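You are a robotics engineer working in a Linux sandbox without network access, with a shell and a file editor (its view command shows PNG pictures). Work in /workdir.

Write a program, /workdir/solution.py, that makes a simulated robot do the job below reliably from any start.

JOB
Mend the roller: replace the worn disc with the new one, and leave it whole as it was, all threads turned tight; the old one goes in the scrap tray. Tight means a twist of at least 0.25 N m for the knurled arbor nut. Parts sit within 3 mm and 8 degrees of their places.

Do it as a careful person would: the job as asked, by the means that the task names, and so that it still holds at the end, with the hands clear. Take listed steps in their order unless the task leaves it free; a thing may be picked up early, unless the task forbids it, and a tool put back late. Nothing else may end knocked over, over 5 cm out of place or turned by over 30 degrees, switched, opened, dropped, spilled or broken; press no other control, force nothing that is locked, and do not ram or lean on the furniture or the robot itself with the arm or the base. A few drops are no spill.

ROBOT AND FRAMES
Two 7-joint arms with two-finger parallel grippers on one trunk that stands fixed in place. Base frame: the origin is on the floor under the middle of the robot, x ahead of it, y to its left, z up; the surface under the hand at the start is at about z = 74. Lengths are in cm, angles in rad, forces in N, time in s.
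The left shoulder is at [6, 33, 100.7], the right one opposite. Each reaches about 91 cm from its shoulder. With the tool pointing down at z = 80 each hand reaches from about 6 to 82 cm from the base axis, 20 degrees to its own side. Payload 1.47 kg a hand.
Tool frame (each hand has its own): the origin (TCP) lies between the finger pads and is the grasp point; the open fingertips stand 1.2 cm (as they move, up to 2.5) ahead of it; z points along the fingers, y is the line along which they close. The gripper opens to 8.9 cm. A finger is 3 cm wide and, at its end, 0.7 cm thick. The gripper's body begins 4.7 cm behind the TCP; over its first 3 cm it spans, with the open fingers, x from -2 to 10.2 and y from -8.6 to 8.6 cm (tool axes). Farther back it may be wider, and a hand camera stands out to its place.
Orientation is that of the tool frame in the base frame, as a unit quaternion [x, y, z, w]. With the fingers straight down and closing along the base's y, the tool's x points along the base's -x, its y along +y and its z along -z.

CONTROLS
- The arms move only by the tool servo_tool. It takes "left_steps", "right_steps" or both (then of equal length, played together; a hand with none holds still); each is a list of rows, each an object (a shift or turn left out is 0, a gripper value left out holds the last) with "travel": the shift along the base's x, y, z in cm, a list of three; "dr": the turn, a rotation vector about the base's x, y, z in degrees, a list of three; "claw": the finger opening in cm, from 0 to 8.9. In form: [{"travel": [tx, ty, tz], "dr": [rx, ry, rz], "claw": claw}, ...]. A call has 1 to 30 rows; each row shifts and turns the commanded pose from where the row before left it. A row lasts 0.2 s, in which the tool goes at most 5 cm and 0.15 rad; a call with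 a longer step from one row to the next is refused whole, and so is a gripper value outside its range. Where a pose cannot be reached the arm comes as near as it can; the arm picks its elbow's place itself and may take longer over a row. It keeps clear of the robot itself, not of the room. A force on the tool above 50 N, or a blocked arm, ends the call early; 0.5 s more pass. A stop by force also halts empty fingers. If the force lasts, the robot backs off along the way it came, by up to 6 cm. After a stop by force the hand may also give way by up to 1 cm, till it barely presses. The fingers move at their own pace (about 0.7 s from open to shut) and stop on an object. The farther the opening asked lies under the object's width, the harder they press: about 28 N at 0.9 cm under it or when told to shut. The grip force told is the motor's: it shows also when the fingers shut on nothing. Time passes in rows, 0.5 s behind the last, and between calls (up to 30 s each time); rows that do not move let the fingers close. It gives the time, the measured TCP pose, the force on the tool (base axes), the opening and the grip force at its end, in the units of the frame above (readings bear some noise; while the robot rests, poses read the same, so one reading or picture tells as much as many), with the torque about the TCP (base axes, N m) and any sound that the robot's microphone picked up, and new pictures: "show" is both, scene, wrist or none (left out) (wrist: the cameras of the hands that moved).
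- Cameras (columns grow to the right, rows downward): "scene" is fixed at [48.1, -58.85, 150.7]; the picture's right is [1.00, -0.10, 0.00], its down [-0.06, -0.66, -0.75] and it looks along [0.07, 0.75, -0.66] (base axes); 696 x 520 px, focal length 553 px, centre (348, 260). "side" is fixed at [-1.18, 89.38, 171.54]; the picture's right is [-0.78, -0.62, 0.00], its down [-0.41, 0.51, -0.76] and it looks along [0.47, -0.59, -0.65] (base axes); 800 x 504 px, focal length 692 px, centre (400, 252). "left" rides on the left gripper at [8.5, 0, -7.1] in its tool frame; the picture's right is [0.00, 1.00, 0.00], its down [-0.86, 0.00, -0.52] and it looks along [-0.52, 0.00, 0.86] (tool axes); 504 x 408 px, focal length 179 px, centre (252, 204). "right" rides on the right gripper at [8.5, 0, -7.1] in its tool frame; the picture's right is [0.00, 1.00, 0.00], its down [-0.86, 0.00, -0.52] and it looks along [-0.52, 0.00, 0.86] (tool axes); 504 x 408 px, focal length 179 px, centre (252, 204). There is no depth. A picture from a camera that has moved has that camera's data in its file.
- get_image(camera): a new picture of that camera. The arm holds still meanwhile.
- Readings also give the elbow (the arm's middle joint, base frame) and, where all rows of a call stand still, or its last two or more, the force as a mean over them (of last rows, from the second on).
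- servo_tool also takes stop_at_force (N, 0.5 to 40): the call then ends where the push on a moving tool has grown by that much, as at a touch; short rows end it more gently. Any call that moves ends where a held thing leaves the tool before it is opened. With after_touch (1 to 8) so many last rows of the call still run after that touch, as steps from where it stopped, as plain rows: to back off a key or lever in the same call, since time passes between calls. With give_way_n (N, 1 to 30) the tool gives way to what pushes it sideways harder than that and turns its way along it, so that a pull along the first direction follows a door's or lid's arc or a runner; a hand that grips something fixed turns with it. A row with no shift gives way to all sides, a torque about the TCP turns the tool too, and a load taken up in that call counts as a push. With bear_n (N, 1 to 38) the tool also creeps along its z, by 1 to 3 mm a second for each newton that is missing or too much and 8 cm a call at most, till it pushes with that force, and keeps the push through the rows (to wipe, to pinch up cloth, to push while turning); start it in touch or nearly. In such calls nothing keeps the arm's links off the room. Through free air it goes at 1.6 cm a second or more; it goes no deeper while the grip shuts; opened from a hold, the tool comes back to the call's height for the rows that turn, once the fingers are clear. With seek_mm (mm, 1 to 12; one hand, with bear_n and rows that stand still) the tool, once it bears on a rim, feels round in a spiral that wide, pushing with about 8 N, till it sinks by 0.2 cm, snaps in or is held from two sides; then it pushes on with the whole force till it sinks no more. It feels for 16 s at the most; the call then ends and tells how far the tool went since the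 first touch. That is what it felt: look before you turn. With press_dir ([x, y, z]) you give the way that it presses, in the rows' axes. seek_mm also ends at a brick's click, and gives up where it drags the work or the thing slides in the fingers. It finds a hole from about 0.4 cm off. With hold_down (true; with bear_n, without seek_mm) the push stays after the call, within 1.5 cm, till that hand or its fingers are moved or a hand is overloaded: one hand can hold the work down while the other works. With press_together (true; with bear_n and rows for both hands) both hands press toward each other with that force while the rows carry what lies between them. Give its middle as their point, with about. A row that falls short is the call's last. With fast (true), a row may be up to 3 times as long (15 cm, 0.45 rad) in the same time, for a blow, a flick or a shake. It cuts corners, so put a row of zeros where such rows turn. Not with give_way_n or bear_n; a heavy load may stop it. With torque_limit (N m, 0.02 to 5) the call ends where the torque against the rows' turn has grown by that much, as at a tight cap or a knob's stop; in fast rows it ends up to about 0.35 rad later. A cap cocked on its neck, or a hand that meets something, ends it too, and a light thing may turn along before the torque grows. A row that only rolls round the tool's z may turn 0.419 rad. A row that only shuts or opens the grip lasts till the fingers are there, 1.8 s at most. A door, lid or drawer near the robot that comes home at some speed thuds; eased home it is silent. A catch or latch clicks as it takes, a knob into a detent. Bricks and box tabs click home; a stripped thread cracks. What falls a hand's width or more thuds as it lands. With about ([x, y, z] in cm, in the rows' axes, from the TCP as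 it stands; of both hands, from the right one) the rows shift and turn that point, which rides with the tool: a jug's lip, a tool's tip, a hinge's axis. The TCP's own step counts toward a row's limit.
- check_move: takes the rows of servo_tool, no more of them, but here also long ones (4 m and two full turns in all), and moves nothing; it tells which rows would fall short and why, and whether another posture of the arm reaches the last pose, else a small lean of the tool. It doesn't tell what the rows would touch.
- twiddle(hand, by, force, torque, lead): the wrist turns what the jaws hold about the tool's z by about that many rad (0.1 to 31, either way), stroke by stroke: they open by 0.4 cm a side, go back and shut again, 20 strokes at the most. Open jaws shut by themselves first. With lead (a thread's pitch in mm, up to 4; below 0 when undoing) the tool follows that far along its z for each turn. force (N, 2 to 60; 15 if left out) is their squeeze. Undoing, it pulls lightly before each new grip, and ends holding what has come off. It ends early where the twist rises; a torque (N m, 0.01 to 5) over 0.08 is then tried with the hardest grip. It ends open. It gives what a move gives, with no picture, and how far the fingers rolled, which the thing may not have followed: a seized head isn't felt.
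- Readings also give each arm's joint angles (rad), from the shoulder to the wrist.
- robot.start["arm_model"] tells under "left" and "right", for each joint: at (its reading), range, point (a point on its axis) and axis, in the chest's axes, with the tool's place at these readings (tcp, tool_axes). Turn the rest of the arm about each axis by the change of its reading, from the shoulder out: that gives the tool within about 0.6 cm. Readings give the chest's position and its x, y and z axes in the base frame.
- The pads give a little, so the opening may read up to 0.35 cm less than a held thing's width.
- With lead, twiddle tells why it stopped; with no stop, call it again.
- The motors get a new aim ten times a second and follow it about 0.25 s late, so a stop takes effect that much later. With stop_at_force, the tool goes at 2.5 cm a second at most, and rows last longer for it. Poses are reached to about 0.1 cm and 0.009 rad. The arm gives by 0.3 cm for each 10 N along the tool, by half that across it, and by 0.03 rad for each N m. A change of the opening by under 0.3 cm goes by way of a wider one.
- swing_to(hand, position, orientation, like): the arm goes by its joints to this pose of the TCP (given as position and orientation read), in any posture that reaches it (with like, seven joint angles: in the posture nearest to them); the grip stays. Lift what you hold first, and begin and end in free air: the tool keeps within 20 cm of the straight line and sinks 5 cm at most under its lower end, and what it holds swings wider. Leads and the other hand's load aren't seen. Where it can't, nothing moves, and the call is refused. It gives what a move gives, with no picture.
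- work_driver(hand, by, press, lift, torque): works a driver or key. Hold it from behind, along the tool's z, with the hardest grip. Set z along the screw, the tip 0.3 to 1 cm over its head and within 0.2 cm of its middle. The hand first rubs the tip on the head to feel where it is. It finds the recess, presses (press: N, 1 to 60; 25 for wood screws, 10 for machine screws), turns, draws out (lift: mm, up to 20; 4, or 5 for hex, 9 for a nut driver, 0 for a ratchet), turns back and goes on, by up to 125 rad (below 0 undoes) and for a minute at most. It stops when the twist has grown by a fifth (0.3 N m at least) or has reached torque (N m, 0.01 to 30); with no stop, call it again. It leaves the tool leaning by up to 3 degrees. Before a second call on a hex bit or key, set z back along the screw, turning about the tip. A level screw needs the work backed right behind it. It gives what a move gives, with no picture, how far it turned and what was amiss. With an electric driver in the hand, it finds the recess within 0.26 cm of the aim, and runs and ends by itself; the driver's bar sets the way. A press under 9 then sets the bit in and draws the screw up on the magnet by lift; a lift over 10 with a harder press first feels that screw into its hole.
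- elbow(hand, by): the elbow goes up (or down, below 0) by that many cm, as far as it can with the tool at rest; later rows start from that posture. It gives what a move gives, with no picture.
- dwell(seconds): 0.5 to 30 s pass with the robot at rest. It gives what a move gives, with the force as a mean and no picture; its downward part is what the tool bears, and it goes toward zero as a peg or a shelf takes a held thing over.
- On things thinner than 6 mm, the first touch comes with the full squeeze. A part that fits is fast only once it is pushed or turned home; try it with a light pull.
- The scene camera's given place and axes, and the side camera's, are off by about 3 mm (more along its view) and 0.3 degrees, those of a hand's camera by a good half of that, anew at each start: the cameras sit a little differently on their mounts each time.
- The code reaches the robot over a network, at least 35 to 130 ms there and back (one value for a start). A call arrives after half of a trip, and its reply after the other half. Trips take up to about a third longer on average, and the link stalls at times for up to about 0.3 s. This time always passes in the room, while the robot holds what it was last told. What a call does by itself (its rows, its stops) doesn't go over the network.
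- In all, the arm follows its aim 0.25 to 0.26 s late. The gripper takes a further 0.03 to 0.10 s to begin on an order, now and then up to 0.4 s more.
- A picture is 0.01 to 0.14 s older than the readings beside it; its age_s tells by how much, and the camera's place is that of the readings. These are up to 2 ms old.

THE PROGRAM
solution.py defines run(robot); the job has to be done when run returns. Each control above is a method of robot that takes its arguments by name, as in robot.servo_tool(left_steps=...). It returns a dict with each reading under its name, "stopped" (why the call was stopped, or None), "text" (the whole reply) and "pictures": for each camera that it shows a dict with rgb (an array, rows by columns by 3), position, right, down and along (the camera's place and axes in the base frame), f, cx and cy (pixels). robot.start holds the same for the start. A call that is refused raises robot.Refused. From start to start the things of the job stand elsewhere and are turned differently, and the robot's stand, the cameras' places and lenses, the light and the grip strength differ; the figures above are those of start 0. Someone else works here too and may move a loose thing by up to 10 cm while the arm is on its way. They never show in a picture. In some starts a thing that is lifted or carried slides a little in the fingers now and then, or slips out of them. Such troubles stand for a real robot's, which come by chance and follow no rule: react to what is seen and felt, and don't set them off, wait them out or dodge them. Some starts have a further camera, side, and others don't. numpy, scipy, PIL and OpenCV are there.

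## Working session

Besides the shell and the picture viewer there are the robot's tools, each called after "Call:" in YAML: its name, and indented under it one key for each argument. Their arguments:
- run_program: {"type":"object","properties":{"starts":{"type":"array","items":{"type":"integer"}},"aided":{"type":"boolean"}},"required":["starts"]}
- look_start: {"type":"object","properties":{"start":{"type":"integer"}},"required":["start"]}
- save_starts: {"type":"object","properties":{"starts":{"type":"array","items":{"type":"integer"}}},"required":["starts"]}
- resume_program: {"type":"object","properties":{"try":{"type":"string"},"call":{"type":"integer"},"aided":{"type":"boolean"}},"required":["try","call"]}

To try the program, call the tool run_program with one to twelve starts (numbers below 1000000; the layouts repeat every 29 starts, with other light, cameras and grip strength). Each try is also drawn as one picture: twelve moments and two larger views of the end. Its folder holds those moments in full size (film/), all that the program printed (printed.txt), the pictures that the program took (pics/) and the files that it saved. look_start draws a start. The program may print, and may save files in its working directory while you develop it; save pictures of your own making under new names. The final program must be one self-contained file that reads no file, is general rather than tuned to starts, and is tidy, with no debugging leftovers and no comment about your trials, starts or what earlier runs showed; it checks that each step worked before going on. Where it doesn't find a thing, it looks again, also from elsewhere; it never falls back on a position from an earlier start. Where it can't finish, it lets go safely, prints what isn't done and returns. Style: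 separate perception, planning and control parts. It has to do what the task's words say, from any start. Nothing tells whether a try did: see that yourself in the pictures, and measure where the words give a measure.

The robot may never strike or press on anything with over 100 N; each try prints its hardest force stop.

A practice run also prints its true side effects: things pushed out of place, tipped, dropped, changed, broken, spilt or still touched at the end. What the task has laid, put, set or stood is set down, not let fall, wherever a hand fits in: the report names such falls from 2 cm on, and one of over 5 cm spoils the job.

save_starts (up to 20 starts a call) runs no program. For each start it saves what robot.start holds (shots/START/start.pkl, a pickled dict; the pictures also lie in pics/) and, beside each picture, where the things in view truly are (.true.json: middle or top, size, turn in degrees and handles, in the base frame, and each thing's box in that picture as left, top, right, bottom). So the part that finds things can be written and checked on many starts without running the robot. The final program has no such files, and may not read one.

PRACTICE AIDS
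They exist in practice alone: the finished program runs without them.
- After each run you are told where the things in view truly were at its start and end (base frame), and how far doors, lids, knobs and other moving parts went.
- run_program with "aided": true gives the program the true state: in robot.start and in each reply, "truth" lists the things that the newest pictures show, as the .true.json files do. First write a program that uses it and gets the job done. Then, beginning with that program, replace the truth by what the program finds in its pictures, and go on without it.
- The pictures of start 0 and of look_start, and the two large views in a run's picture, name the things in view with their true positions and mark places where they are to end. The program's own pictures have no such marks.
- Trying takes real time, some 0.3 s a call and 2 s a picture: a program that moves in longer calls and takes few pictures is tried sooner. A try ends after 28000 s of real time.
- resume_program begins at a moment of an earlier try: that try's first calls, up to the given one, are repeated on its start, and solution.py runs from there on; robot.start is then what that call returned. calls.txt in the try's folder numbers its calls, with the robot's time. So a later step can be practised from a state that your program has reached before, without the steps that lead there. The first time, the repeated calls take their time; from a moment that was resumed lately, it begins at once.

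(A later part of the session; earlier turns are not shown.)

```bash
cd /workdir && cat src/c_planning.py
```

```text
# -------------------------------------------------------------------------------- planning

SHOULDERS = {"left": np.array([6.0, 33.0, 100.7]), "right": np.array([6.0, -33.0, 100.7])}
ARM_SPAN, WRIST_OUT, WRIST_UP = 64.75, 7.6, 24.7    # shoulder to wrist; wrist to TCP with the fingers down
CRAMPED = 22.0          # a hand keeps this far from its shoulder and ahead of the trunk
HEADINGS = np.linspace(-2.3, 2.3, 23)               # the wrist's range, as against the shoulder's bearing
HOVER = 9.0             # the TCP's height over the bench at which a held part clears the tray
OPEN = 8.9
ON_ARBOR, IN_HAND, ON_BENCH, ASKEW, LOST = "on the arbor", "in the hand", "on the bench", "askew", "lost"

# Where on the pads a part's middle may lie: (along the tool's x, short of the fingertips).
PAD_SPOTS = ((0.0, 0.8), (0.0, 0.3), (1.1, 0.8), (-1.1, 0.8), (1.1, 0.3), (-1.1, 0.3), (1.25, 0.15), (-1.25, 0.15))

# A disc on its back is too wide for the fingers. One fingertip goes under its brush and tips it up; it is
# then held by the edge and laid over. The fingertip's stations are (distance short of the middle, height).
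SHOVEL_GAP, SHOVEL_CANT = 3.2, np.pi / 4
SCOOP = ((6.2, 0.2), (3.9, 0.2), (3.5, 1.2), (2.9, 2.4), (2.0, 4.1), (1.0, 5.7))
LAY = ((2.3, 6.0), (2.3, 4.0), (3.2, 2.2), (6.5, 2.2))


def hand_pose(position, heading, slant=0.0, cant=0.0):
    """Fingers down with the camera's side toward `heading`; a slant raises that side, a cant lowers the +y finger."""
    return Pose(spin(heading * UP) @ DOWNWARD @ spin([cant, slant, 0.0]), np.array(position, float))


@cache
def hand_hull(gap):
    """Points on the fingers, the gripper's body, the camera and the wrist, in the tool frame."""
    half = gap / 2
    boxes = (((-1.5, 1.5), (half, half + 0.7), (0.5, finger_reach(gap))),
             ((-1.5, 1.5), (half, half + 1.7), (-2.5, 0.5)),
             ((-2.0, 2.0), (0.0, half + 4.2), (-7.0, -2.5)),
             ((-2.7, 11.0), (0.0, 2.5), (-12.0, -4.3)),
             ((-7.0, 0.0), (0.0, 3.0), (-13.0, -7.5)),
             ((-4.0, 4.0), (0.0, 6.0), (-18.0, -7.0)),
             ((-7.0, 7.0), (0.0, 7.0), (-33.0, -18.0)))
    points = np.array([point for box in boxes
                       for point in product(*(np.linspace(low, high, int((high - low) / 3) + 2) for low, high in box))])
    return np.vstack([points, points * [1, -1, 1]])


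def forearm_hull(side, hand):
    """Points under the forearm, which rises from the wrist toward the elbow."""
    wrist = hand.apply(-WRIST_UP * UP)
    along = unit(SHOULDERS[side] + 25.0 * UP - wrist)
    return np.vstack([wrist + distance * along + circle(5.0, 6, -4.0) for distance in (8.0, 16.0, 24.0)])


def bearing(side, position):
    """The direction from the shoulder; as a heading, it leaves the wrist in the middle of its range."""
    return np.arctan2(position[1] - SHOULDERS[side][1], position[0] - SHOULDERS[side][0])


def reach_left(side, xy, z):
    """How much farther out than this a hand with its fingers down could go at that height."""
    rise = z + WRIST_UP - SHOULDERS[side][2]
    return np.sqrt(ARM_SPAN ** 2 - rise ** 2) + WRIST_OUT - length(xy[..., :2] - SHOULDERS[side][:2])


def overreach(side, hand):
    """How much too far out a hand of any attitude is."""
    upright = hand.apply(-WRIST_UP * UP) - WRIST_UP * UP
    needed = WRIST_OUT * (1 + hand.R[2, 2]) + 3.0 * length(hand.R[:2, 2])
    return max(needed - reach_left(side, upright, upright[2]), 0.0)


def within_reach(side, hand):
    """The pose, shifted toward the shoulder or away from it as far as the arm needs."""
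    outward = max(CRAMPED - length((hand.p - SHOULDERS[side])[:2]), 0.0) - overreach(side, hand)
    return hand.shifted(outward * toward(bearing(side, hand.p)) + [max(CRAMPED - hand.p[0], 0.0), 0.0, 0.0])


def rest_pose(side):
    position = [30.0, np.sign(SHOULDERS[side][1]) * 38.0, BENCH_Z + 38.0]
    return hand_pose(position, bearing(side, position))


def survey_poses():
    """Poses high over the bench from which the hands' cameras look across it."""
    for x, y in ((42.0, 12.0), (52.0, 35.0)):
        for side in SHOULDERS:
            position = [x, np.sign(SHOULDERS[side][1]) * y, BENCH_Z + 38.0]
            for offset in (2.2, -2.2):
                yield side, hand_pose(position, bearing(side, position) + offset)


def arch(heights):
    """The lowest line without dips that passes over these evenly spaced heights."""
    places = np.arange(len(heights))
    return np.max([np.interp(places, pair, heights[list(pair)], left=0.0, right=0.0)
                   for pair in combinations(places, 2)], axis=0)


# A grip is the pose of a held part in the tool frame.

def grip_height(kind, top):
    """The TCP's height for gripping an upright part whose top face is at `top`."""
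    return top - kind.grip_depth + finger_reach(2 * kind.radius)


def pinch(way, overlap):
    """The grip on the edge of a disc's brush; the hub is on the side `way` of the tool's y."""
    place = [0.0, way * (HUB_HEIGHT + BRUSH_THICKNESS / 2), finger_reach(BRUSH_THICKNESS) + DISC.extent - overlap]
    return Pose(spin([-way * np.pi / 2, 0.0, 0.0]), np.array(place))


def is_pinch(grip):
    return abs(grip.R[1, 2]) > 0.7


def grip_width(kind, grip):
    return BRUSH_THICKNESS if is_pinch(grip) else 2 * kind.radius


@cache
def grips(kind):
    """Ways to hold a part: across its rim at any angle, and a disc also by the edge of its brush."""
    hull, tips = hand_hull(2 * kind.radius), finger_reach(2 * kind.radius)
    centred = Pose.level(kind.steps[0][1] / 2 * UP)
    across = [Pose(spin([0.0, angle, 0.0]) @ DOWNWARD, np.array([x, 0.0, tips - depth])) @ centred
              for angle in np.arange(32) * np.pi / 16 for x, depth in PAD_SPOTS]
    if not kind.has_brush:
        return across
    over_brush = [grip for grip in across if grip.inverse().apply(hull)[:, 2].min() > 0.05 - HUB_HEIGHT]
    return over_brush + [pinch(1, 1.0), pinch(-1, 1.0)]


def levelling(grip):
    """The slant and the cant with which a hand on the bench brings its load nearest to upright."""
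    axis = grip.R[:, 2]
    if is_pinch(grip):
        return 0.0, -np.sign(axis[1]) * SHOVEL_CANT
    return np.clip(np.arctan2(axis[0], -axis[2]), -0.5, 0.9), 0.0


def shovel_path(spot, heading, cant, stations):
    """The poses of a canted hand whose lower fingertip passes the stations for a disc over this spot."""
    hand = hand_pose(spot, heading, cant=cant)
    tip = hand.R @ [0.0, np.sign(cant) * SHOVEL_GAP / 2, finger_reach(SHOVEL_GAP)]
    ahead = toward(heading + np.sign(cant) * np.pi / 2)
    return [hand.shifted(height * UP - short * ahead - tip) for short, height in stations]


def set_down_path(kind, grip, spot, heading):
    """The hand's pose at which its load touches down on this spot, and those by which it then withdraws."""
    slant, cant = levelling(grip)
    if cant:
        return shovel_path(spot, heading, cant, LAY)
    hand = kind.stood(hand_pose(spot, heading, slant).R @ grip.R, spot) @ grip.inverse()
    return [hand.shifted(max(spot[2] - hand.apply(hand_hull(2 * kind.radius))[:, 2].min(), 0.0) * UP)]


@dataclass
class Plan:
    """A hand's poses at a part on the bench, with its opening there and the grip that it gets."""
    path: list
    opening: float
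    grip: Pose = None
    cost: float = 0.0


def direct_grasps(kind, pose):
    """Plans to take a part as it lies, which cost the more the less they allow it to be righted."""
    floor = kind.levels(pose)[0]
    for face in [pose, kind.overturned(pose)][:1 + kind.reversible]:
        steepest = np.arctan2(face.R[2, 1], face.R[2, 0])
        for grip in grips(kind):
            width = grip_width(kind, grip)
            left_over = (hand_pose(np.zeros(3), 0.0, *levelling(grip)) @ grip).tilt
            for turn in steepest + np.arange(16) * np.pi / 8:
                hand = face @ Pose.level(np.zeros(3), turn) @ grip.inverse()
                lean = np.pi - hand.tilt
                if lean < 1.0 and hand.apply(hand_hull(width))[:, 2].min() > floor + 0.1:
                    cost = 3.0 * max(left_over - 0.4, 0.0) + 0.5 * (lean + left_over) + 2.0 * abs(hand.R[2, 1])
                    cost += 0.6 * abs(kind.middle(grip)[0]) - 0.3 * (finger_reach(width) - kind.middle(grip)[2])
                    yield Plan([hand.shifted(-2.5 * hand.R[:, 2]), hand], width + 2.0, grip, cost)


def scoops(kind, pose):
    """Plans to take a disc that lies on its back, from the sides where its brush stands off the floor."""
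    floor, rim = kind.levels(pose)[0], pose.apply(circle(kind.extent, 48, -HUB_HEIGHT))
    for heading, way in product(np.arange(24) * np.pi / 12, (1, -1)):
        ahead = toward(heading + way * np.pi / 2)
        edge = rim[np.argmin(rim @ ahead)]
        raised = edge[2] - HUB_HEIGHT - floor
        if raised > -0.15:
            spot = np.append((edge + kind.extent * ahead)[:2], floor + max(raised, 0.0))
            yield Plan(shovel_path(spot, heading, way * SHOVEL_CANT, SCOOP), SHOVEL_GAP, pinch(way, 0.4), abs(raised))


@dataclass(eq=False)
class Part:
    kind: Kind
    pose: Pose          # where it was last seen or put
    where: str
    seat: float = None  # the height of its top face in the whole roller
    missed: list = field(default_factory=list)      # places at which the fingers have found nothing

    @property
    def place(self):
        return self.kind.middle(self.pose)[:2]

    @property
    def is_seated(self):
        return self.pose.p[2] < self.seat + (THREAD_START + 0.4 if self.kind is NUT else 0.25)


@dataclass(frozen=True)
class Block:
    """An upright obstacle: a rectangle round the pose of its top, widened by a radius."""
    top: Pose
    radius: float
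    half_sides: tuple = (0.0, 0.0)

    def beside(self, points):
        """How far the points lie outside it, seen from above."""
        outside = np.abs((points[..., :2] - self.top.p[:2]) @ self.top.R[:2, :2]) - self.half_sides
        return length(np.maximum(outside, 0.0)) + np.minimum(outside.max(axis=-1), 0.0) - self.radius

    def room(self, points):
        return np.maximum(self.beside(points), points[:, 2] - self.top.p[2]).min()


@dataclass
class Layout:
    """What is known of the work place, and where the hands may go in it."""
    arbor: np.ndarray           # the stud's end
    tray: Pose
    parts: list
    plate: Pose = None
    grid: BenchMap = None
    open_map: np.ndarray = None
    blocked: list = field(default_factory=list)
    axis_places: list = field(default_factory=list)
    hexagon_turns: list = field(default_factory=list)

    @property
    def bench(self):
        return self.arbor[2] - ARBOR_HEIGHT

    def map_bench(self, views):
        """Sets the tray and the new disc at the bench's height, and maps the plate and the bare bench."""
        spare, = self.parts
        spare.pose = spare.pose.at_height(self.bench + DISC.height)
        self.tray = self.tray.at_height(self.bench + TRAY_FLOOR)
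        self.grid = BenchMap(self.bench)
        self.plate = find_plate(self.grid, views, self.arbor[:2])
        known = [(self.arbor[:2], 10.5), (spare.place, DISC.extent + 2.0), (self.tray.p[:2], 14.0)]
        self.open_map = open_bench(self.grid, views, known)

    def nearest_side(self, xy):
        return max(SHOULDERS, key=lambda side: reach_left(side, xy, self.bench))

    def reaches(self, side, xy):
        uncramped = min(xy[0], length(xy[:2] - SHOULDERS[side][:2])) > CRAMPED
        return uncramped and reach_left(side, xy, self.bench + HOVER) > 0.7

    def side_for(self, xy):
        """The side that works at the arbor if it reaches this place too, else the one that does better."""
        sides = [self.nearest_side(self.arbor), *SHOULDERS]
        return next((side for side in sides if self.reaches(side, xy)), self.nearest_side(xy))

    def mapped(self, points):
        """How far the points lie inside the bench that is known to be open."""
        return self.grid.value(self.open_map, points[:, :2])

    # The arbor

    @property
    def travel_height(self):
        """The TCP's height at which a held part passes over the stud."""
        heights = self.arbor[2] + np.arange(4.4, 6.05, 0.1)
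        reached = reach_left(self.nearest_side(self.arbor), self.arbor, heights) > 0.05
        return heights[reached].max(initial=heights[0])

    def note_axis(self, pose):
        """Takes in the pose that a part had on the arbor."""
        self.axis_places.append(pose.p[:2])
        self.arbor = np.append(np.median(self.axis_places, axis=0), self.arbor[2])

    @property
    def hexagon_turn(self):
        turns = np.array(self.hexagon_turns)
        middle = min(turns, key=lambda turn: np.abs(wrap(turns - turn, SIXTH)).sum())
        return middle + np.median(wrap(turns - middle, SIXTH))

    def arbor_hand(self, z, offset=0.0):
        return hand_pose([*self.arbor[:2], z], bearing(self.nearest_side(self.arbor), self.arbor) + offset)

    def calibration_poses(self, attempt):
        """Poses just over the nut: two beside it, which tell the camera's distance, and four round its axis."""
        spread = 1.0 - 0.2 * (attempt % 3)
        beside = [self.arbor_hand(self.arbor[2] + 2.2) @ Pose.level([-4.0, y / spread, 0.0]) for y in (4.0, -4.0)]
        return beside + [self.arbor_hand(self.arbor[2] + 1.9, spread * offset) for offset in (-0.8, -2.2, 0.8, 2.2)]

    def threading_hand(self, kind, grip, top, twist):
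        """The hand's pose that brings the held part, level and in line with the arbor, to the height `top`."""
        turn = (self.arbor_hand(top) @ grip).turn
        if kind.hexagonal:
            turn += wrap(self.hexagon_turn - turn, SIXTH)
        return Pose.level([*self.arbor[:2], top], turn + twist) @ grip.inverse()

    # Keeping clear

    def blocks(self, but=None):
        """The obstacles on the bench, leaving out the given part."""
        stack = min([part.seat - part.kind.height for part in self.parts if part.seat and part.where != ON_ARBOR],
                    default=self.arbor[2])
        stud, half = Pose.level(self.arbor), TRAY_SIDE / 2
        blocks = [Block(stud, 1.3), Block(stud.at_height(stack), DISC.extent + 0.3),
                  Block(self.plate, 0.2, (PLATE_SIDE / 2, PLATE_SIDE / 2))]
        blocks += [Block(self.tray @ Pose.level(half * toward(turn) + (TRAY_HEIGHT - TRAY_FLOOR) * UP, turn), 0.6,
                         (0.0, half)) for turn in np.arange(4) * np.pi / 2]
        blocks += [Block(Pose.level([*part.place, part.kind.levels(part.pose)[1]]), part.kind.extent)
                   for part in self.parts if part.where in (ON_BENCH, ASKEW) and part is not but]
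        return blocks + [Block(Pose.level([*xy, self.bench + TRAY_HEIGHT]), 3.0) for xy in self.blocked]

    def clear_heights(self, hands, hull, margin):
        """For each of these poses, the least height of the TCP at which the hull keeps this margin."""
        blocks, heights = self.blocks(), []
        for hand in hands:
            points = hand.at_height(0.0).apply(hull)
            tops = np.max([np.where(block.beside(points) < margin, block.top.p[2], self.bench) for block in blocks],
                          axis=0)
            tops[(self.mapped(points) < 0.0) & (points[:, 0] > self.arbor[0])] = self.travel_height
            heights.append((tops + margin - points[:, 2]).max())
        return np.array(heights)

    def low_course(self, side, course, hull):
        """The poses of a course, at the least heights at which the hull passes over everything on the way."""
        ceiling = self.travel_height + max(hull[:, 2].max() - 4.5, 0.0)
        heights = np.maximum(self.clear_heights(course, hull, 2.5), self.bench + HOVER)
        heights[-1] = max(heights[-1], course[-1].p[2])
        heights = np.minimum(heights, ceiling)
        heights[0] = max(heights[0], course[0].p[2])
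        return [within_reach(side, hand.at_height(z)) for hand, z in zip(course, arch(heights))]

    def ranked(self, side, plans, part, attempt=0):
        """(room, plan) for each plan, best first; later attempts favour other headings."""
        blocks, favoured = self.blocks(part), (0.0, 1.3, -1.3, 2.2, -2.2)[attempt % 5]
        rated = []
        for plan in plans:
            first = plan.path[0]
            swept = np.vstack([hand.apply(hand_hull(plan.opening)) for hand in plan.path] + [forearm_hull(side, first)])
            room = min(block.room(swept) for block in blocks)
            mapped = self.mapped(swept[swept[:, 0] > first.p[0] - 3.0]).min()
            offset = wrap(first.turn - bearing(side, first.p))
            strain = 10.0 * max(abs(offset) - HEADINGS[-1] - 0.05, 0.0) + 2.0 * overreach(side, first)
            merit = min(room, 3.0) + 4.0 * min(room - 0.5, 0.0) + 0.4 * (min(mapped, 3.0) - abs(offset - favoured))
            rated.append((merit - strain - plan.cost, room, plan))
        return [entry[1:] for entry in sorted(rated, key=lambda entry: -entry[0])]

    # Taking up and setting down

    def upright_grasp(self, side, part, attempt=0):
        """The room and the plan for taking a part that lies flat, with the fingers straight down."""
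        position = [*part.place, grip_height(part.kind, part.pose.p[2])]
        plans = [Plan([hand_pose(position, heading)], 2 * part.kind.radius + 2.0)
                 for heading in bearing(side, position) + HEADINGS]
        return self.ranked(side, plans, part, attempt)[0]

    def regrasps(self, side, part, attempt):
        """Plans, best first, to take a part that lies askew."""
        on_its_back = part.kind.has_brush and part.pose.tilt > 2.45
        plans = (scoops if on_its_back else direct_grasps)(part.kind, part.pose)
        return [plan for room, plan in self.ranked(side, plans, part, attempt) if room > -0.2]

    def set_downs(self, side, part, grip, spot):
        """Plans, best first, to set a held part down on this spot."""
        opening = SHOVEL_GAP if is_pinch(grip) else part.kind.opening
        plans = [Plan(set_down_path(part.kind, grip, spot, heading), opening)
                 for heading in bearing(side, spot) + HEADINGS]
        return [plan for _, plan in self.ranked(side, plans, part)]

    def free_spot(self, sides, part, near):
        """A spot on the bench, not far from `near` and with room round it, that all these hands reach."""
        xy = self.grid.xy
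        room = np.min([block.beside(xy) for block in self.blocks(part)], axis=0)
        usable = (room > 6.5) & (length(xy - self.arbor[:2]) > 16.0) & (length(xy - self.tray.p[:2]) > TRAY_SIDE / 2)
        for side in sides:
            usable &= reach_left(side, xy, self.bench + HOVER) > 3.0
            usable &= np.minimum(xy[..., 0], length(xy - SHOULDERS[side][:2])) > CRAMPED + 5.0
        cost = length(xy - near) + 1.5 * np.maximum(13.0 - self.open_map, 0.0) + 1.5 * np.maximum(10.0 - room, 0.0)
        cost += 1.5 * np.maximum(np.abs(xy[..., 0] - self.arbor[0] + 10.0) - 9.0, 0.0)
        cost += 100 * (self.open_map < part.kind.extent + 1.0)
        if not usable.any():
            raise Failure("there is no free place on the bench")
        return np.append(self.grid.best(np.where(usable, -cost, -np.inf))[0], self.bench)

    def tray_spot(self, side):
        """The spot nearest to the tray's middle at which this hand can lay a disc in it, or None."""
        shift = toward(bearing(side, self.tray.p)) * min(reach_left(side, self.tray.p, self.bench + HOVER) - 0.8, 0.0)
        return self.tray.p + shift if np.abs(shift @ self.tray.R).max() < 1.9 else None

    def over_tray(self, xy):
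        return np.abs((xy - self.tray.p[:2]) @ self.tray.R[:2, :2]).max() < TRAY_SIDE / 2 - 0.5

    def in_tray(self, part):
        return self.over_tray(part.place) and part.kind.levels(part.pose)[1] < self.bench + TRAY_HEIGHT

    # Lost parts

    def unclaimed(self, part):
        """The cells on which the part is not to be mistaken for the roller or for another part."""
        alike = [other.place for other in self.parts if other is not part and other.where in (ON_BENCH, ASKEW)
                 and (other.kind is part.kind or part.kind in (NUT, FLANGE))]
        cells = length(self.grid.xy - self.arbor[:2]) > DISC.extent
        return np.all([cells] + [length(self.grid.xy - xy) > 2.5 for xy in alike], axis=0)

    @property
    def nooks(self):
        """The cells at the plate and the tray, where a part has little bare bench round it."""
        return np.minimum(length(self.grid.xy - self.arbor[:2]), length(self.grid.xy - self.tray.p[:2])) < 11.0

    def vantages(self, part):
        """Poses from which to look for a lost part: over its last place, then ever farther round the roller."""
        stops = [(part.place, 1.5), (part.place, -1.5)]
        for radius, count in ((17.0, 6), (40.0, 10)):
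            ring = self.arbor + circle(radius, count)
            ring = ring[self.mapped(ring) > 5.0, :2]
            stops += [(xy, 0.0) for xy in ring[np.argsort(length(ring - part.place))]]
        sides = [self.side_for(xy) for xy, _ in stops]
        return [(side, hand_pose([*xy, self.travel_height], bearing(side, xy) + offset))
                for side, (xy, offset) in zip(sides, stops)]

    def leads(self, part, sightings):
        """The places that are worth a close look, likeliest first."""
        if not sightings:
            return []
        places = np.array([part.kind.middle(seen.pose)[:2] for seen in sightings])
        merits = np.array([seen.support for seen in sightings]) - 0.02 * length(places - part.place)
        merits -= 0.5 * (self.mapped(places) < 3.0)
        return [places[index] for index in np.argsort(-merits) if merits[index] > -0.2]

    def close_poses(self, side, xy, kind):
        """Three poses, as low as there is room for, from which the hand's camera sees this place."""
        hands = [hand_pose(np.append(xy, 0.0) - 2.5 * toward(heading), heading)
                 for heading in bearing(side, xy) + np.array([1.8, 0.0, -1.8])]
        heights = np.maximum(self.clear_heights(hands, hand_hull(OPEN), 1.5), self.bench + 2 * kind.extent + 3.5)
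        return [hand.at_height(z) for hand, z in zip(hands, heights)]

    def floor_at(self, xy):
        return self.tray.p[2] if self.over_tray(xy) else self.bench

    def rest_height(self, part, pose):
        """The height of what the part would lie on in this pose."""
        place, lowest = part.kind.middle(pose)[:2], part.kind.levels(pose)[0]
        tops = [block.top.p[2] for block in self.blocks(part) if block.beside(place) < 0.0]
        return max([self.floor_at(place)] + [top for top in tops if top < lowest + 0.7])

    def credence(self, part, seen):
        """A close sighting's support, less where the part would not rest or the fingers have found nothing."""
        afloat = abs(part.kind.levels(seen.pose)[0] - self.rest_height(part, seen.pose)) > 0.7
        misses = sum(length(part.kind.middle(seen.pose)[:2] - xy) < 2.0 for xy in part.missed)
        return seen.support - 0.6 * afloat - 0.3 * misses

    def note_fallen(self, part, pose):
        """Takes in the pose in which a lost part is seen, and whether it can be picked up as it lies."""
        kind = part.kind
        if kind.reversible and pose.tilt > np.pi / 2:
            pose = kind.overturned(pose)
        place, lowest, rest = kind.middle(pose)[:2], kind.levels(pose)[0], self.rest_height(part, pose)
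        lean = np.cross(pose.R[:, 2], np.sign(pose.R[2, 2]) * UP)
        attitude = spin(lean * (length(lean) < 0.07)) @ pose.R
        part.pose = kind.stood(attitude, np.append(place, rest if lowest < rest + 0.7 else lowest))
        side = self.side_for(place)
        flat = part.pose.tilt < 0.01 and kind.levels(part.pose)[0] < self.floor_at(place) + 0.1
        handy = flat and self.reaches(side, place) and self.upright_grasp(side, part)[0] > 0.6
        part.where = ON_BENCH if handy else ASKEW
```

```bash
cd /workdir && cat src/d_control.py && cat exp/inject.py && cat dev/tail.py
```

```text
# --------------------------------------------------------------------------------- control

def rows_along(poses, step, eased=False):
    """Rows that lead through the poses, none longer than `step` or turning too far."""
    places, turns = np.array([pose.p for pose in poses]), Rotation.from_matrix([pose.R for pose in poses])
    efforts = np.maximum(length(np.diff(places, axis=0)) / step, (turns[1:] * turns[:-1].inv()).magnitude() / 0.14)
    marks = np.append(0.0, np.cumsum(efforts + 1e-6))
    shares = np.linspace(0.0, 1.0, int(np.ceil(max(marks[-1], 1.0) * (1.5 if eased else 1.0))) + 1)
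    times = marks[-1] * (shares * shares * (3 - 2 * shares) if eased else shares)
    places = np.column_stack([np.interp(times, marks, column) for column in places.T])
    return rows_between([Pose(*pair) for pair in zip(Slerp(marks, turns)(times).as_matrix(), places)])


def rows_between(poses):
    return [{"travel": (after.p - before.p).tolist(), "dr": np.degrees(spin_vector(after.R @ before.R.T)).tolist()}
            for before, after in zip(poses, poses[1:])]


class Rig:
    """The robot, its newest readings and its fixed cameras."""

    def __init__(self, robot):
        self.robot, self.readings = robot, robot.start
        self.balances = {camera: bench_colour(picture) for camera, picture in robot.start["pictures"].items()}

    def call(self, control, **arguments):
        try:
            return getattr(self.robot, control)(**arguments)
        except self.robot.Refused as refusal:
            raise Mishap(f"{control} was refused: {refusal}") from None

    def do(self, control, **arguments):
        """Runs a control that gives readings; returns why it was stopped, if it was."""
        self.readings = self.call(control, **arguments)
        return self.readings["stopped"] or ""

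    def picture(self, camera):
        return self.call("get_image", camera=camera)["pictures"][camera]

    def fixed_views(self, pictures=None):
        cameras = [camera for camera in self.balances if camera not in SHOULDERS]
        pictures = pictures or {camera: self.picture(camera) for camera in cameras}
        return [View(pictures[camera], camera_pose(pictures[camera]), self.balances[camera]) for camera in cameras]


class Arm:
    """One arm with its hand, its camera and the part that it holds."""

    def __init__(self, rig, side):
        self.rig, self.side = rig, side
        start = rig.robot.start
        model = start["arm_model"][side]
        self.wrist_sense = -np.sign(np.dot(model["axis"][-1], model["tool_axes"][2]))
        self.eye = self.pose.inverse() @ camera_pose(start["pictures"][side])
        self.load = self.grip = None

    def reading(self, name):
        return np.array(self.rig.readings[f"{self.side}_{name}"], float)

    @property
    def pose(self):
        return Pose(Rotation.from_quat(self.reading("orientation")).as_matrix(), self.reading("position"))

    @property
    def gap(self):
        return float(self.reading("finger_gap"))

    @property
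    def load_pose(self):
        return self.pose @ self.grip

    def hull(self, opening):
        """Points on the hand and its load, in the tool frame, for a move during which it goes to this opening."""
        parts = [hand_hull(round(self.gap, 1)), hand_hull(opening or round(self.gap, 1))]
        return np.vstack(parts + [self.grip.apply(self.load.kind.corners)] if self.load else parts)

    def view(self, picture):
        return View(picture, self.pose @ self.eye, self.rig.balances[self.side], self.pose, self.gap)

    def look(self):
        self.check_load(self.rig.do("dwell", seconds=0.5))
        return self.view(self.rig.picture(self.side))

    def check_load(self, stopped):
        if self.load and ("left the tool" in stopped or self.gap < grip_width(self.load.kind, self.grip) - 0.7):
            name = self.load.kind.name
            self.release(LOST)
            raise Mishap(f"the {name} slipped out of the fingers")

    # Moves

    def play(self, rows, **options):
        """Runs the rows; tells whether they ran to their end."""
        for first in range(0, len(rows), 30):
            stopped = self.rig.do("servo_tool", **{f"{self.side}_steps": rows[first:first + 30]}, **options)
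            self.check_load(stopped)
            if stopped:
                return False
        return True

    def course(self, goal):
        """Poses from the measured one to the goal, rolling the way that keeps the wrist in its range."""
        start = self.pose
        wrist = self.wrist_sense * self.reading("joint angles")[-1]
        swing = wrap(bearing(self.side, goal.p) - bearing(self.side, start.p))
        roll = wrap(wrist + goal.turn - start.turn - swing) - wrist + swing
        lean = spin_vector(spin(-roll * UP) @ goal.R @ start.R.T)
        return [Pose(spin(share * roll * UP) @ spin(share * lean) @ start.R, start.p + share * (goal.p - start.p))
                for share in np.linspace(0.0, 1.0, 15)]

    def first_feasible(self, plans):
        """The first plan whose path, entered from above, the robot says that this arm can follow; or None."""
        for plan in plans:
            poses = self.course(within_reach(self.side, plan.path[0].shifted(5.0 * UP)))[::2] + plan.path
            verdict = self.rig.call("check_move", **{f"{self.side}_steps": rows_between(poses)})
            if "every row is in reach" in verdict["text"]:
                return plan
        return None

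    def move_along(self, poses, opening=None):
        """A move through free air."""
        rows = rows_along([self.pose, *poses], 3.0 if self.load else 4.5, eased=True)
        if opening is not None:
            rows[0]["claw"] = float(opening)
        if not self.play(rows) or length(self.pose.p - poses[-1].p) > 1.2:
            raise Mishap(f"the {self.side} hand did not get to where it was sent")

    def move(self, goal, opening=None):
        self.move_along(self.course(goal)[1:], opening)

    def approach(self, goal, step=0.5, guard=5.0):
        """A slow move that stops at a touch; tells whether it got there."""
        return self.play(rows_along([self.pose, goal], step), stop_at_force=guard)

    def lower_to(self, goal):
        if not self.approach(goal) or length(self.pose.p - goal.p) > 0.8:
            raise Mishap(f"the {self.side} hand met something on its way down")

    def follow(self, path):
        """Slow moves through these poses; a touch on the way raises the rest of the path just clear of it."""
        raised = 0.0
        for pose in path:
            goal = pose.shifted(raised * UP)
            if length(self.pose.p - goal.p) > 3.0:
                self.approach(goal.shifted(unit(self.pose.p - goal.p)), step=0.4, guard=6.0)
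            if not self.approach(goal, step=0.15, guard=6.0):
                raised += max(self.pose.p[2] - goal.p[2], 0.0) + 0.1
                self.approach(pose.shifted(raised * UP), step=0.15, guard=6.0)
            if length(self.pose.p - goal.p) > 0.9:
                raise Mishap(f"the {self.side} hand met something on its way")

    def settle(self, goal):
        for _ in range(2):
            if length((self.pose.p - goal.p)[:2]) > 0.08:
                self.approach(goal, step=0.05)

    def rise(self, by):
        self.approach(self.pose.shifted(by * UP), guard=10.0)

    def feel_down(self, expected, beyond):
        """Lowers the hand past the expected pose till it touches; tells whether it did."""
        if self.pose.p[2] > expected.p[2] + 1.0 and not self.approach(expected.shifted(0.6 * UP), guard=4.0):
            self.rise(0.5)
        return not self.approach(expected.shifted(-beyond * UP), step=0.1, guard=4.0)

    def slide(self, by, step=0.3):
        """Moves a part along the arbor, easing off side loads; tells whether it went all the way."""
        goal, stops = self.pose.p[2] + by, 0
        while np.sign(by) * (goal - self.pose.p[2]) > 0.12 and stops < 3:
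            side_load = self.reading("force")[:2]
            ease = np.clip(0.02 * side_load, -0.1, 0.1) * (length(side_load) > 1.5)
            height = self.pose.p[2]
            travel = np.append(ease, np.clip(goal - height, -2.0, 2.0))
            count = int(np.ceil(abs(travel[2]) / step))
            ended = self.play([{"travel": (travel / count).tolist()}] * count, stop_at_force=8.0)
            stops += not ended or abs(self.pose.p[2] - height) < 0.5 * abs(travel[2])
        return stops < 3

    # The fingers

    def set_fingers(self, opening):
        self.play([{"claw": float(opening)}])

    def take(self, part, grip):
        """Shuts the fingers on the part with their full force, but so that they stop short if it is not there."""
        width = grip_width(part.kind, grip)
        self.set_fingers(max(width - 1.4, 0.0))
        if abs(self.gap - width + 0.05) > 0.35:
            self.set_fingers(width + 2.0)
            part.where = LOST
            part.missed.append(part.place)
            raise Mishap(f"the fingers did not close on the {part.kind.name}")
        self.load, self.grip, part.where = part, grip, IN_HAND
        part.missed.clear()

    def take_upright(self, part):
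        """Takes a part that stands between the fingers, which centre it as they shut."""
        grip = self.pose.inverse() @ part.pose
        self.take(part, Pose(grip.R, grip.p * [1, 0, 1]))

    def release(self, where):
        part, self.load = self.load, None
        part.pose, part.where = self.load_pose, where
        self.set_fingers(SHOVEL_GAP if is_pinch(self.grip) else part.kind.opening)

    def twiddle(self, rise, torque):
        """Turns the nut up or down its thread by that height, or till it stops; tells if the torque was reached."""
        way, goal = -float(np.sign(rise)), self.pose.p[2] + rise
        for _ in range(4):
            by = way * np.clip(abs(goal - self.pose.p[2]) / PITCH * 2 * np.pi, 4.0, 31.0)
            stopped = self.rig.do("twiddle", hand=self.side, by=float(by), force=20, torque=torque,
                                  lead=way * 10 * PITCH)
            if stopped or way * (self.pose.p[2] - goal) < 0.1:
                break
        return "torque" in stopped

# ---- practice only: drop parts on purpose
_INJ={'n':0,'rng':None,'done':{}}
_travel=Job.travel
def _drop_travel(self,arm,goal,opening=None):
    if _INJ['rng'] is None: _INJ['rng']=np.random.default_rng(int(abs(self.layout.arbor[0]*1000))+SEED)
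    rng=_INJ['rng']; part=arm.load
    if part and length((goal.p-arm.pose.p)[:2])>10 and _INJ['n']<MAXDROPS and _INJ['done'].get(id(part),0)<2 and rng.random()<PDROP[part.kind.name] and not is_pinch(arm.grip):
        _INJ['n']+=1; _INJ['done'][id(part)]=_INJ['done'].get(id(part),0)+1
        self.make_way(arm)
        course=self.layout.low_course(arm.side,arm.course(goal),arm.hull(opening))
        if course[0].p[2]>arm.pose.p[2]+0.3: arm.move(course[0])
        ks=[k for k in range(1,15) if length((course[k].p-self.layout.arbor)[:2])>1.5]
        k=int(rng.choice(ks)); far=length((course[k].p-self.layout.arbor)[:2])
        w=2*part.kind.radius+1.6
        if rng.random()<PTILT and far>8:
            tilt=rng.uniform(0.5,1.0); arm.move_along(course[1:k+1])
            arm.move(within_reach(arm.side,arm.pose.at_height(max(arm.pose.p[2],self.layout.bench+rng.uniform(14,22)))))
            keep=arm.pose; away=unit((keep.p-self.layout.arbor)*[1,1,0]); back=-toward(bearing(arm.side,keep.p))
            axis=np.cross(UP,unit(back+0.5*toward(rng.uniform(0,6.28))))
            arm.play(rows_along([keep,Pose(spin(tilt*axis)@keep.R,keep.p)],3.0))
            arm.release(LOST); _log('   ## DROP',part.kind.name,'far %.1f z %.0f tilt %.0f'%(far,keep.p[2],np.degrees(tilt)))
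            arm.play(rows_along([arm.pose,keep],3.0))
        else:
            rows=rows_along([arm.pose,*course[1:]],3.0,eased=True); at=arm.pose.p+np.cumsum([r['travel'] for r in rows],0)
            i=int(np.argmin(length(at-course[k].p))); rows[max(i-1,0)]['claw']=w
            self.rig.do('servo_tool',**{arm.side+'_steps':rows[:min(i+2,30)]})
            arm.release(LOST); _log('   ## DROP',part.kind.name,'far %.1f z %.0f moving'%(far,course[k].p[2]))
        raise Mishap(f'the {part.kind.name} was dropped on purpose')
    return _travel(self,arm,goal,opening)
Job.travel=_drop_travel
SEED,MAXDROPS,PTILT=0,5,0.5
PDROP={'nut':0.6,'flange':0.3,'spacer':0.3,'disc':0.6,'worn disc':0.4}


# ---- dev hooks
import pickle as _pk, builtins as _b, traceback as _tb, time as _time
_LOG=open('log.txt','a')
def _log(*a):
    _b.print(*a,file=_LOG); _LOG.flush()
def print(*a):
    _b.print(*a); _log('PRINT',*a)
_np=lambda v,n=2:np.round(np.asarray(v,float),n).tolist()
_S={'n':0,'pic':0,'truth':[],'job':None}
class _Proxy:
    def __init__(s,r): s.r=r; s.start=r.start; s.Refused=r.Refused
    def __getattr__(s,name):
        f=getattr(s.r,name)
        def call(**k):
            _S['n']+=1
            try: r=f(**k)
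            except Exception as e:
                _log('#%d'%_S['n'],name,'EXC',repr(e)[:300]); raise
            if name=='check_move':
                _log('#%d'%_S['n'],'check',r['text'][:260].replace('\n',' ')); return r
            if 'truth' in r: _S['truth']=r['truth']
            if name=='get_image':
                _S['pic']=_S['n']
                j=_S['job']; cam=k['camera']; p=dict(r['pictures'][cam])
                p['rgb']=cv2.imencode('.png',np.asarray(p['rgb']))[1]
                d={'picture':p,'cam':cam,'truth':r.get('truth'),'balance':j.rig.balances[cam]}
                if cam in j.arms:
                    a=j.arms[cam]; d.update(tool=(a.pose.R,a.pose.p),eye=(a.eye.R,a.eye.p),gap=a.gap,load=a.load and a.load.kind.name)
                _pk.dump(d,open('p%03d.pkl'%_S['n'],'wb'))
                _log('#%d'%_S['n'],'image',cam)
                return r
            if name=='dwell': h=_S.get('h','left')
            else: h=k.get('hand') or ('left' if 'left_steps' in k else 'right'); _S['h']=h
            rows=k.get(h+'_steps',[])
            what=name if not rows else '%dr %s%s'%(len(rows),_np(np.sum([q.get('travel',[0,0,0]) for q in rows],0)),' claw %.1f'%rows[0]['claw'] if 'claw' in rows[0] else '')
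            if name=='twiddle': what+=' %.1f'%k['by']
            R=Rotation.from_quat(r[h+'_orientation']).as_matrix()
            ex=[x for x in r['text'].split('\n') if x and not x.startswith(('t:','left_','right_','chest','left joints allow','right joints allow','stopped in','stopped:','truth'))]
            _log('#%d t%.0f %s %s g%s -> p%s h%.1f lean%s F%s gap%.2f q7 %.1f %s %s'%(_S['n'],r['t'],h[0],what,k.get('stop_at_force','-'),r[h+'_position'],np.degrees(np.arctan2(R[1,0],R[0,0])),_np(np.degrees(R[:2,2]),1),r[h+'_force'],r[h+'_finger_gap'],r[h+'_joint angles'][6],('STOP '+r['stopped'][:75]) if r['stopped'] else '',' | '.join(ex)[:200]))
            return r
        return call
_NAMES={'nut':'knurled arbor nut','flange':'roller flange'}
def _true(kind,p):
    o=[t for t in (_S['truth'] or []) if t['name']==_NAMES.get(kind.name,kind.name) and 'centre' in t]
    if not o: return ''
    t=min(o,key=lambda t:length(np.array(t['centre'])+[0,0,kind.height/2]-p))
    return ' TRUE %s yaw %.0f tilt %s'%(_np(np.array(t['centre'])+[0,0,kind.height/2]),np.degrees(wrap(np.radians(t['yaw']+90),SIXTH)),t['tilt'])
def _truec(kind,xy):
    o=[t for t in (_S['truth'] or []) if t['name']==_NAMES.get(kind.name,kind.name) and 'centre' in t]
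    if not o: return ''
    t=min(o,key=lambda t:length(np.array(t['centre'][:2])-xy))
    return ' TRUE %s tilt %s'%(t['centre'],t['tilt'])
def _pose(q): return '%s turn %.1f tilt %s'%(_np(q.p),np.degrees(wrap(q.turn,SIXTH)),_np(np.degrees(q.R[:2,2]),1))
_fp=find_part
def find_part(view,kind,plane,reach,*a,**k):
    s=_fp(view,kind,plane,reach,*a,**k)
    _log('     find',kind.name,'r%.1f'%reach,a,{q:v for q,v in k.items() if q!='allowed'},'->',(_pose(s.pose)+' sup %.2f'%s.support) if s else 'NONE',_true(kind,(s.pose if s else plane).p))
    return s
_fh=find_held
def find_held(view,kind,grip):
    g=_fh(view,kind,grip)
    _log('     held',_np(grip.p),'->',g and (_np(g.p),_pose(view.tool@g)))
    return g
_ft=find_tray
def find_tray(grid,views):
    t=_ft(grid,views); _log('     tray',len(views),t and (_np(t.p),round(np.degrees(t.turn))),[(q['top'],q['yaw']%90) for q in (_S['truth'] or []) if q['name']=='scrap']); return t
def _wrap(cls,name):
    f=getattr(cls,name)
    def g(self,*a,**k):
        _log('>>',name,*[getattr(getattr(x,'kind',None),'name',None) or getattr(x,'side',None) or (_np(x) if isinstance(x,(float,np.ndarray)) else '') for x in a])
        r=f(self,*a,**k)
        if name=='look_round': _log('     leads',_np(r,1),_true(a[2].kind,a[2].pose.p))
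        if name=='inspect': _log('     seen',[(_np(a[0].kind.middle(q.pose)),round(np.degrees(q.pose.tilt)),round(q.support,2)) for q in sorted(r,key=lambda q:-q.support)[:3]],_truec(a[0].kind,a[1]))
        if name=='search': _log('     found',a[0].where,_np(a[0].kind.middle(a[0].pose)),round(np.degrees(a[0].pose.tilt)),_truec(a[0].kind,a[0].place))
        if name=='regrasp': _log('     grip',[(_np(q.load.kind.middle(q.grip)),_np(np.degrees(levelling(q.grip)),0)) for q in self.arms.values() if q.load])
        if name=='measure_arbor': _log('     plate',round(np.degrees(self.layout.plate.turn),1))
        if name=='feel_top': _log('     top',r and round(r,2))
        if name in('take_off','measure_arbor','survey'): _log('     arbor',_np(self.layout.arbor,3),_np(self.layout.axis_places,3),_np(np.degrees(wrap(np.array(self.layout.hexagon_turns),SIXTH)),1),'eye',_np(self.worker.eye.p,3))
        return r
    g.__name__=name
    setattr(cls,name,g)
for _n in 'survey measure_arbor feel_top search take_off unscrew pick put_down scrap put_on thread_on tighten leave regrasp look_round inspect'.split(): _wrap(Job,_n)
_init=Job.__init__
def _i(self,robot): _S['job']=self; _init(self,robot)
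Job.__init__=_i
_run=run
def run(robot):
    t0=_time.time(); _S['truth']=robot.start.get('truth')
    try: _run(_Proxy(robot))
    except Exception:
        _log(_tb.format_exc()); raise
    finally: _log('real s',round(_time.time()-t0))
```

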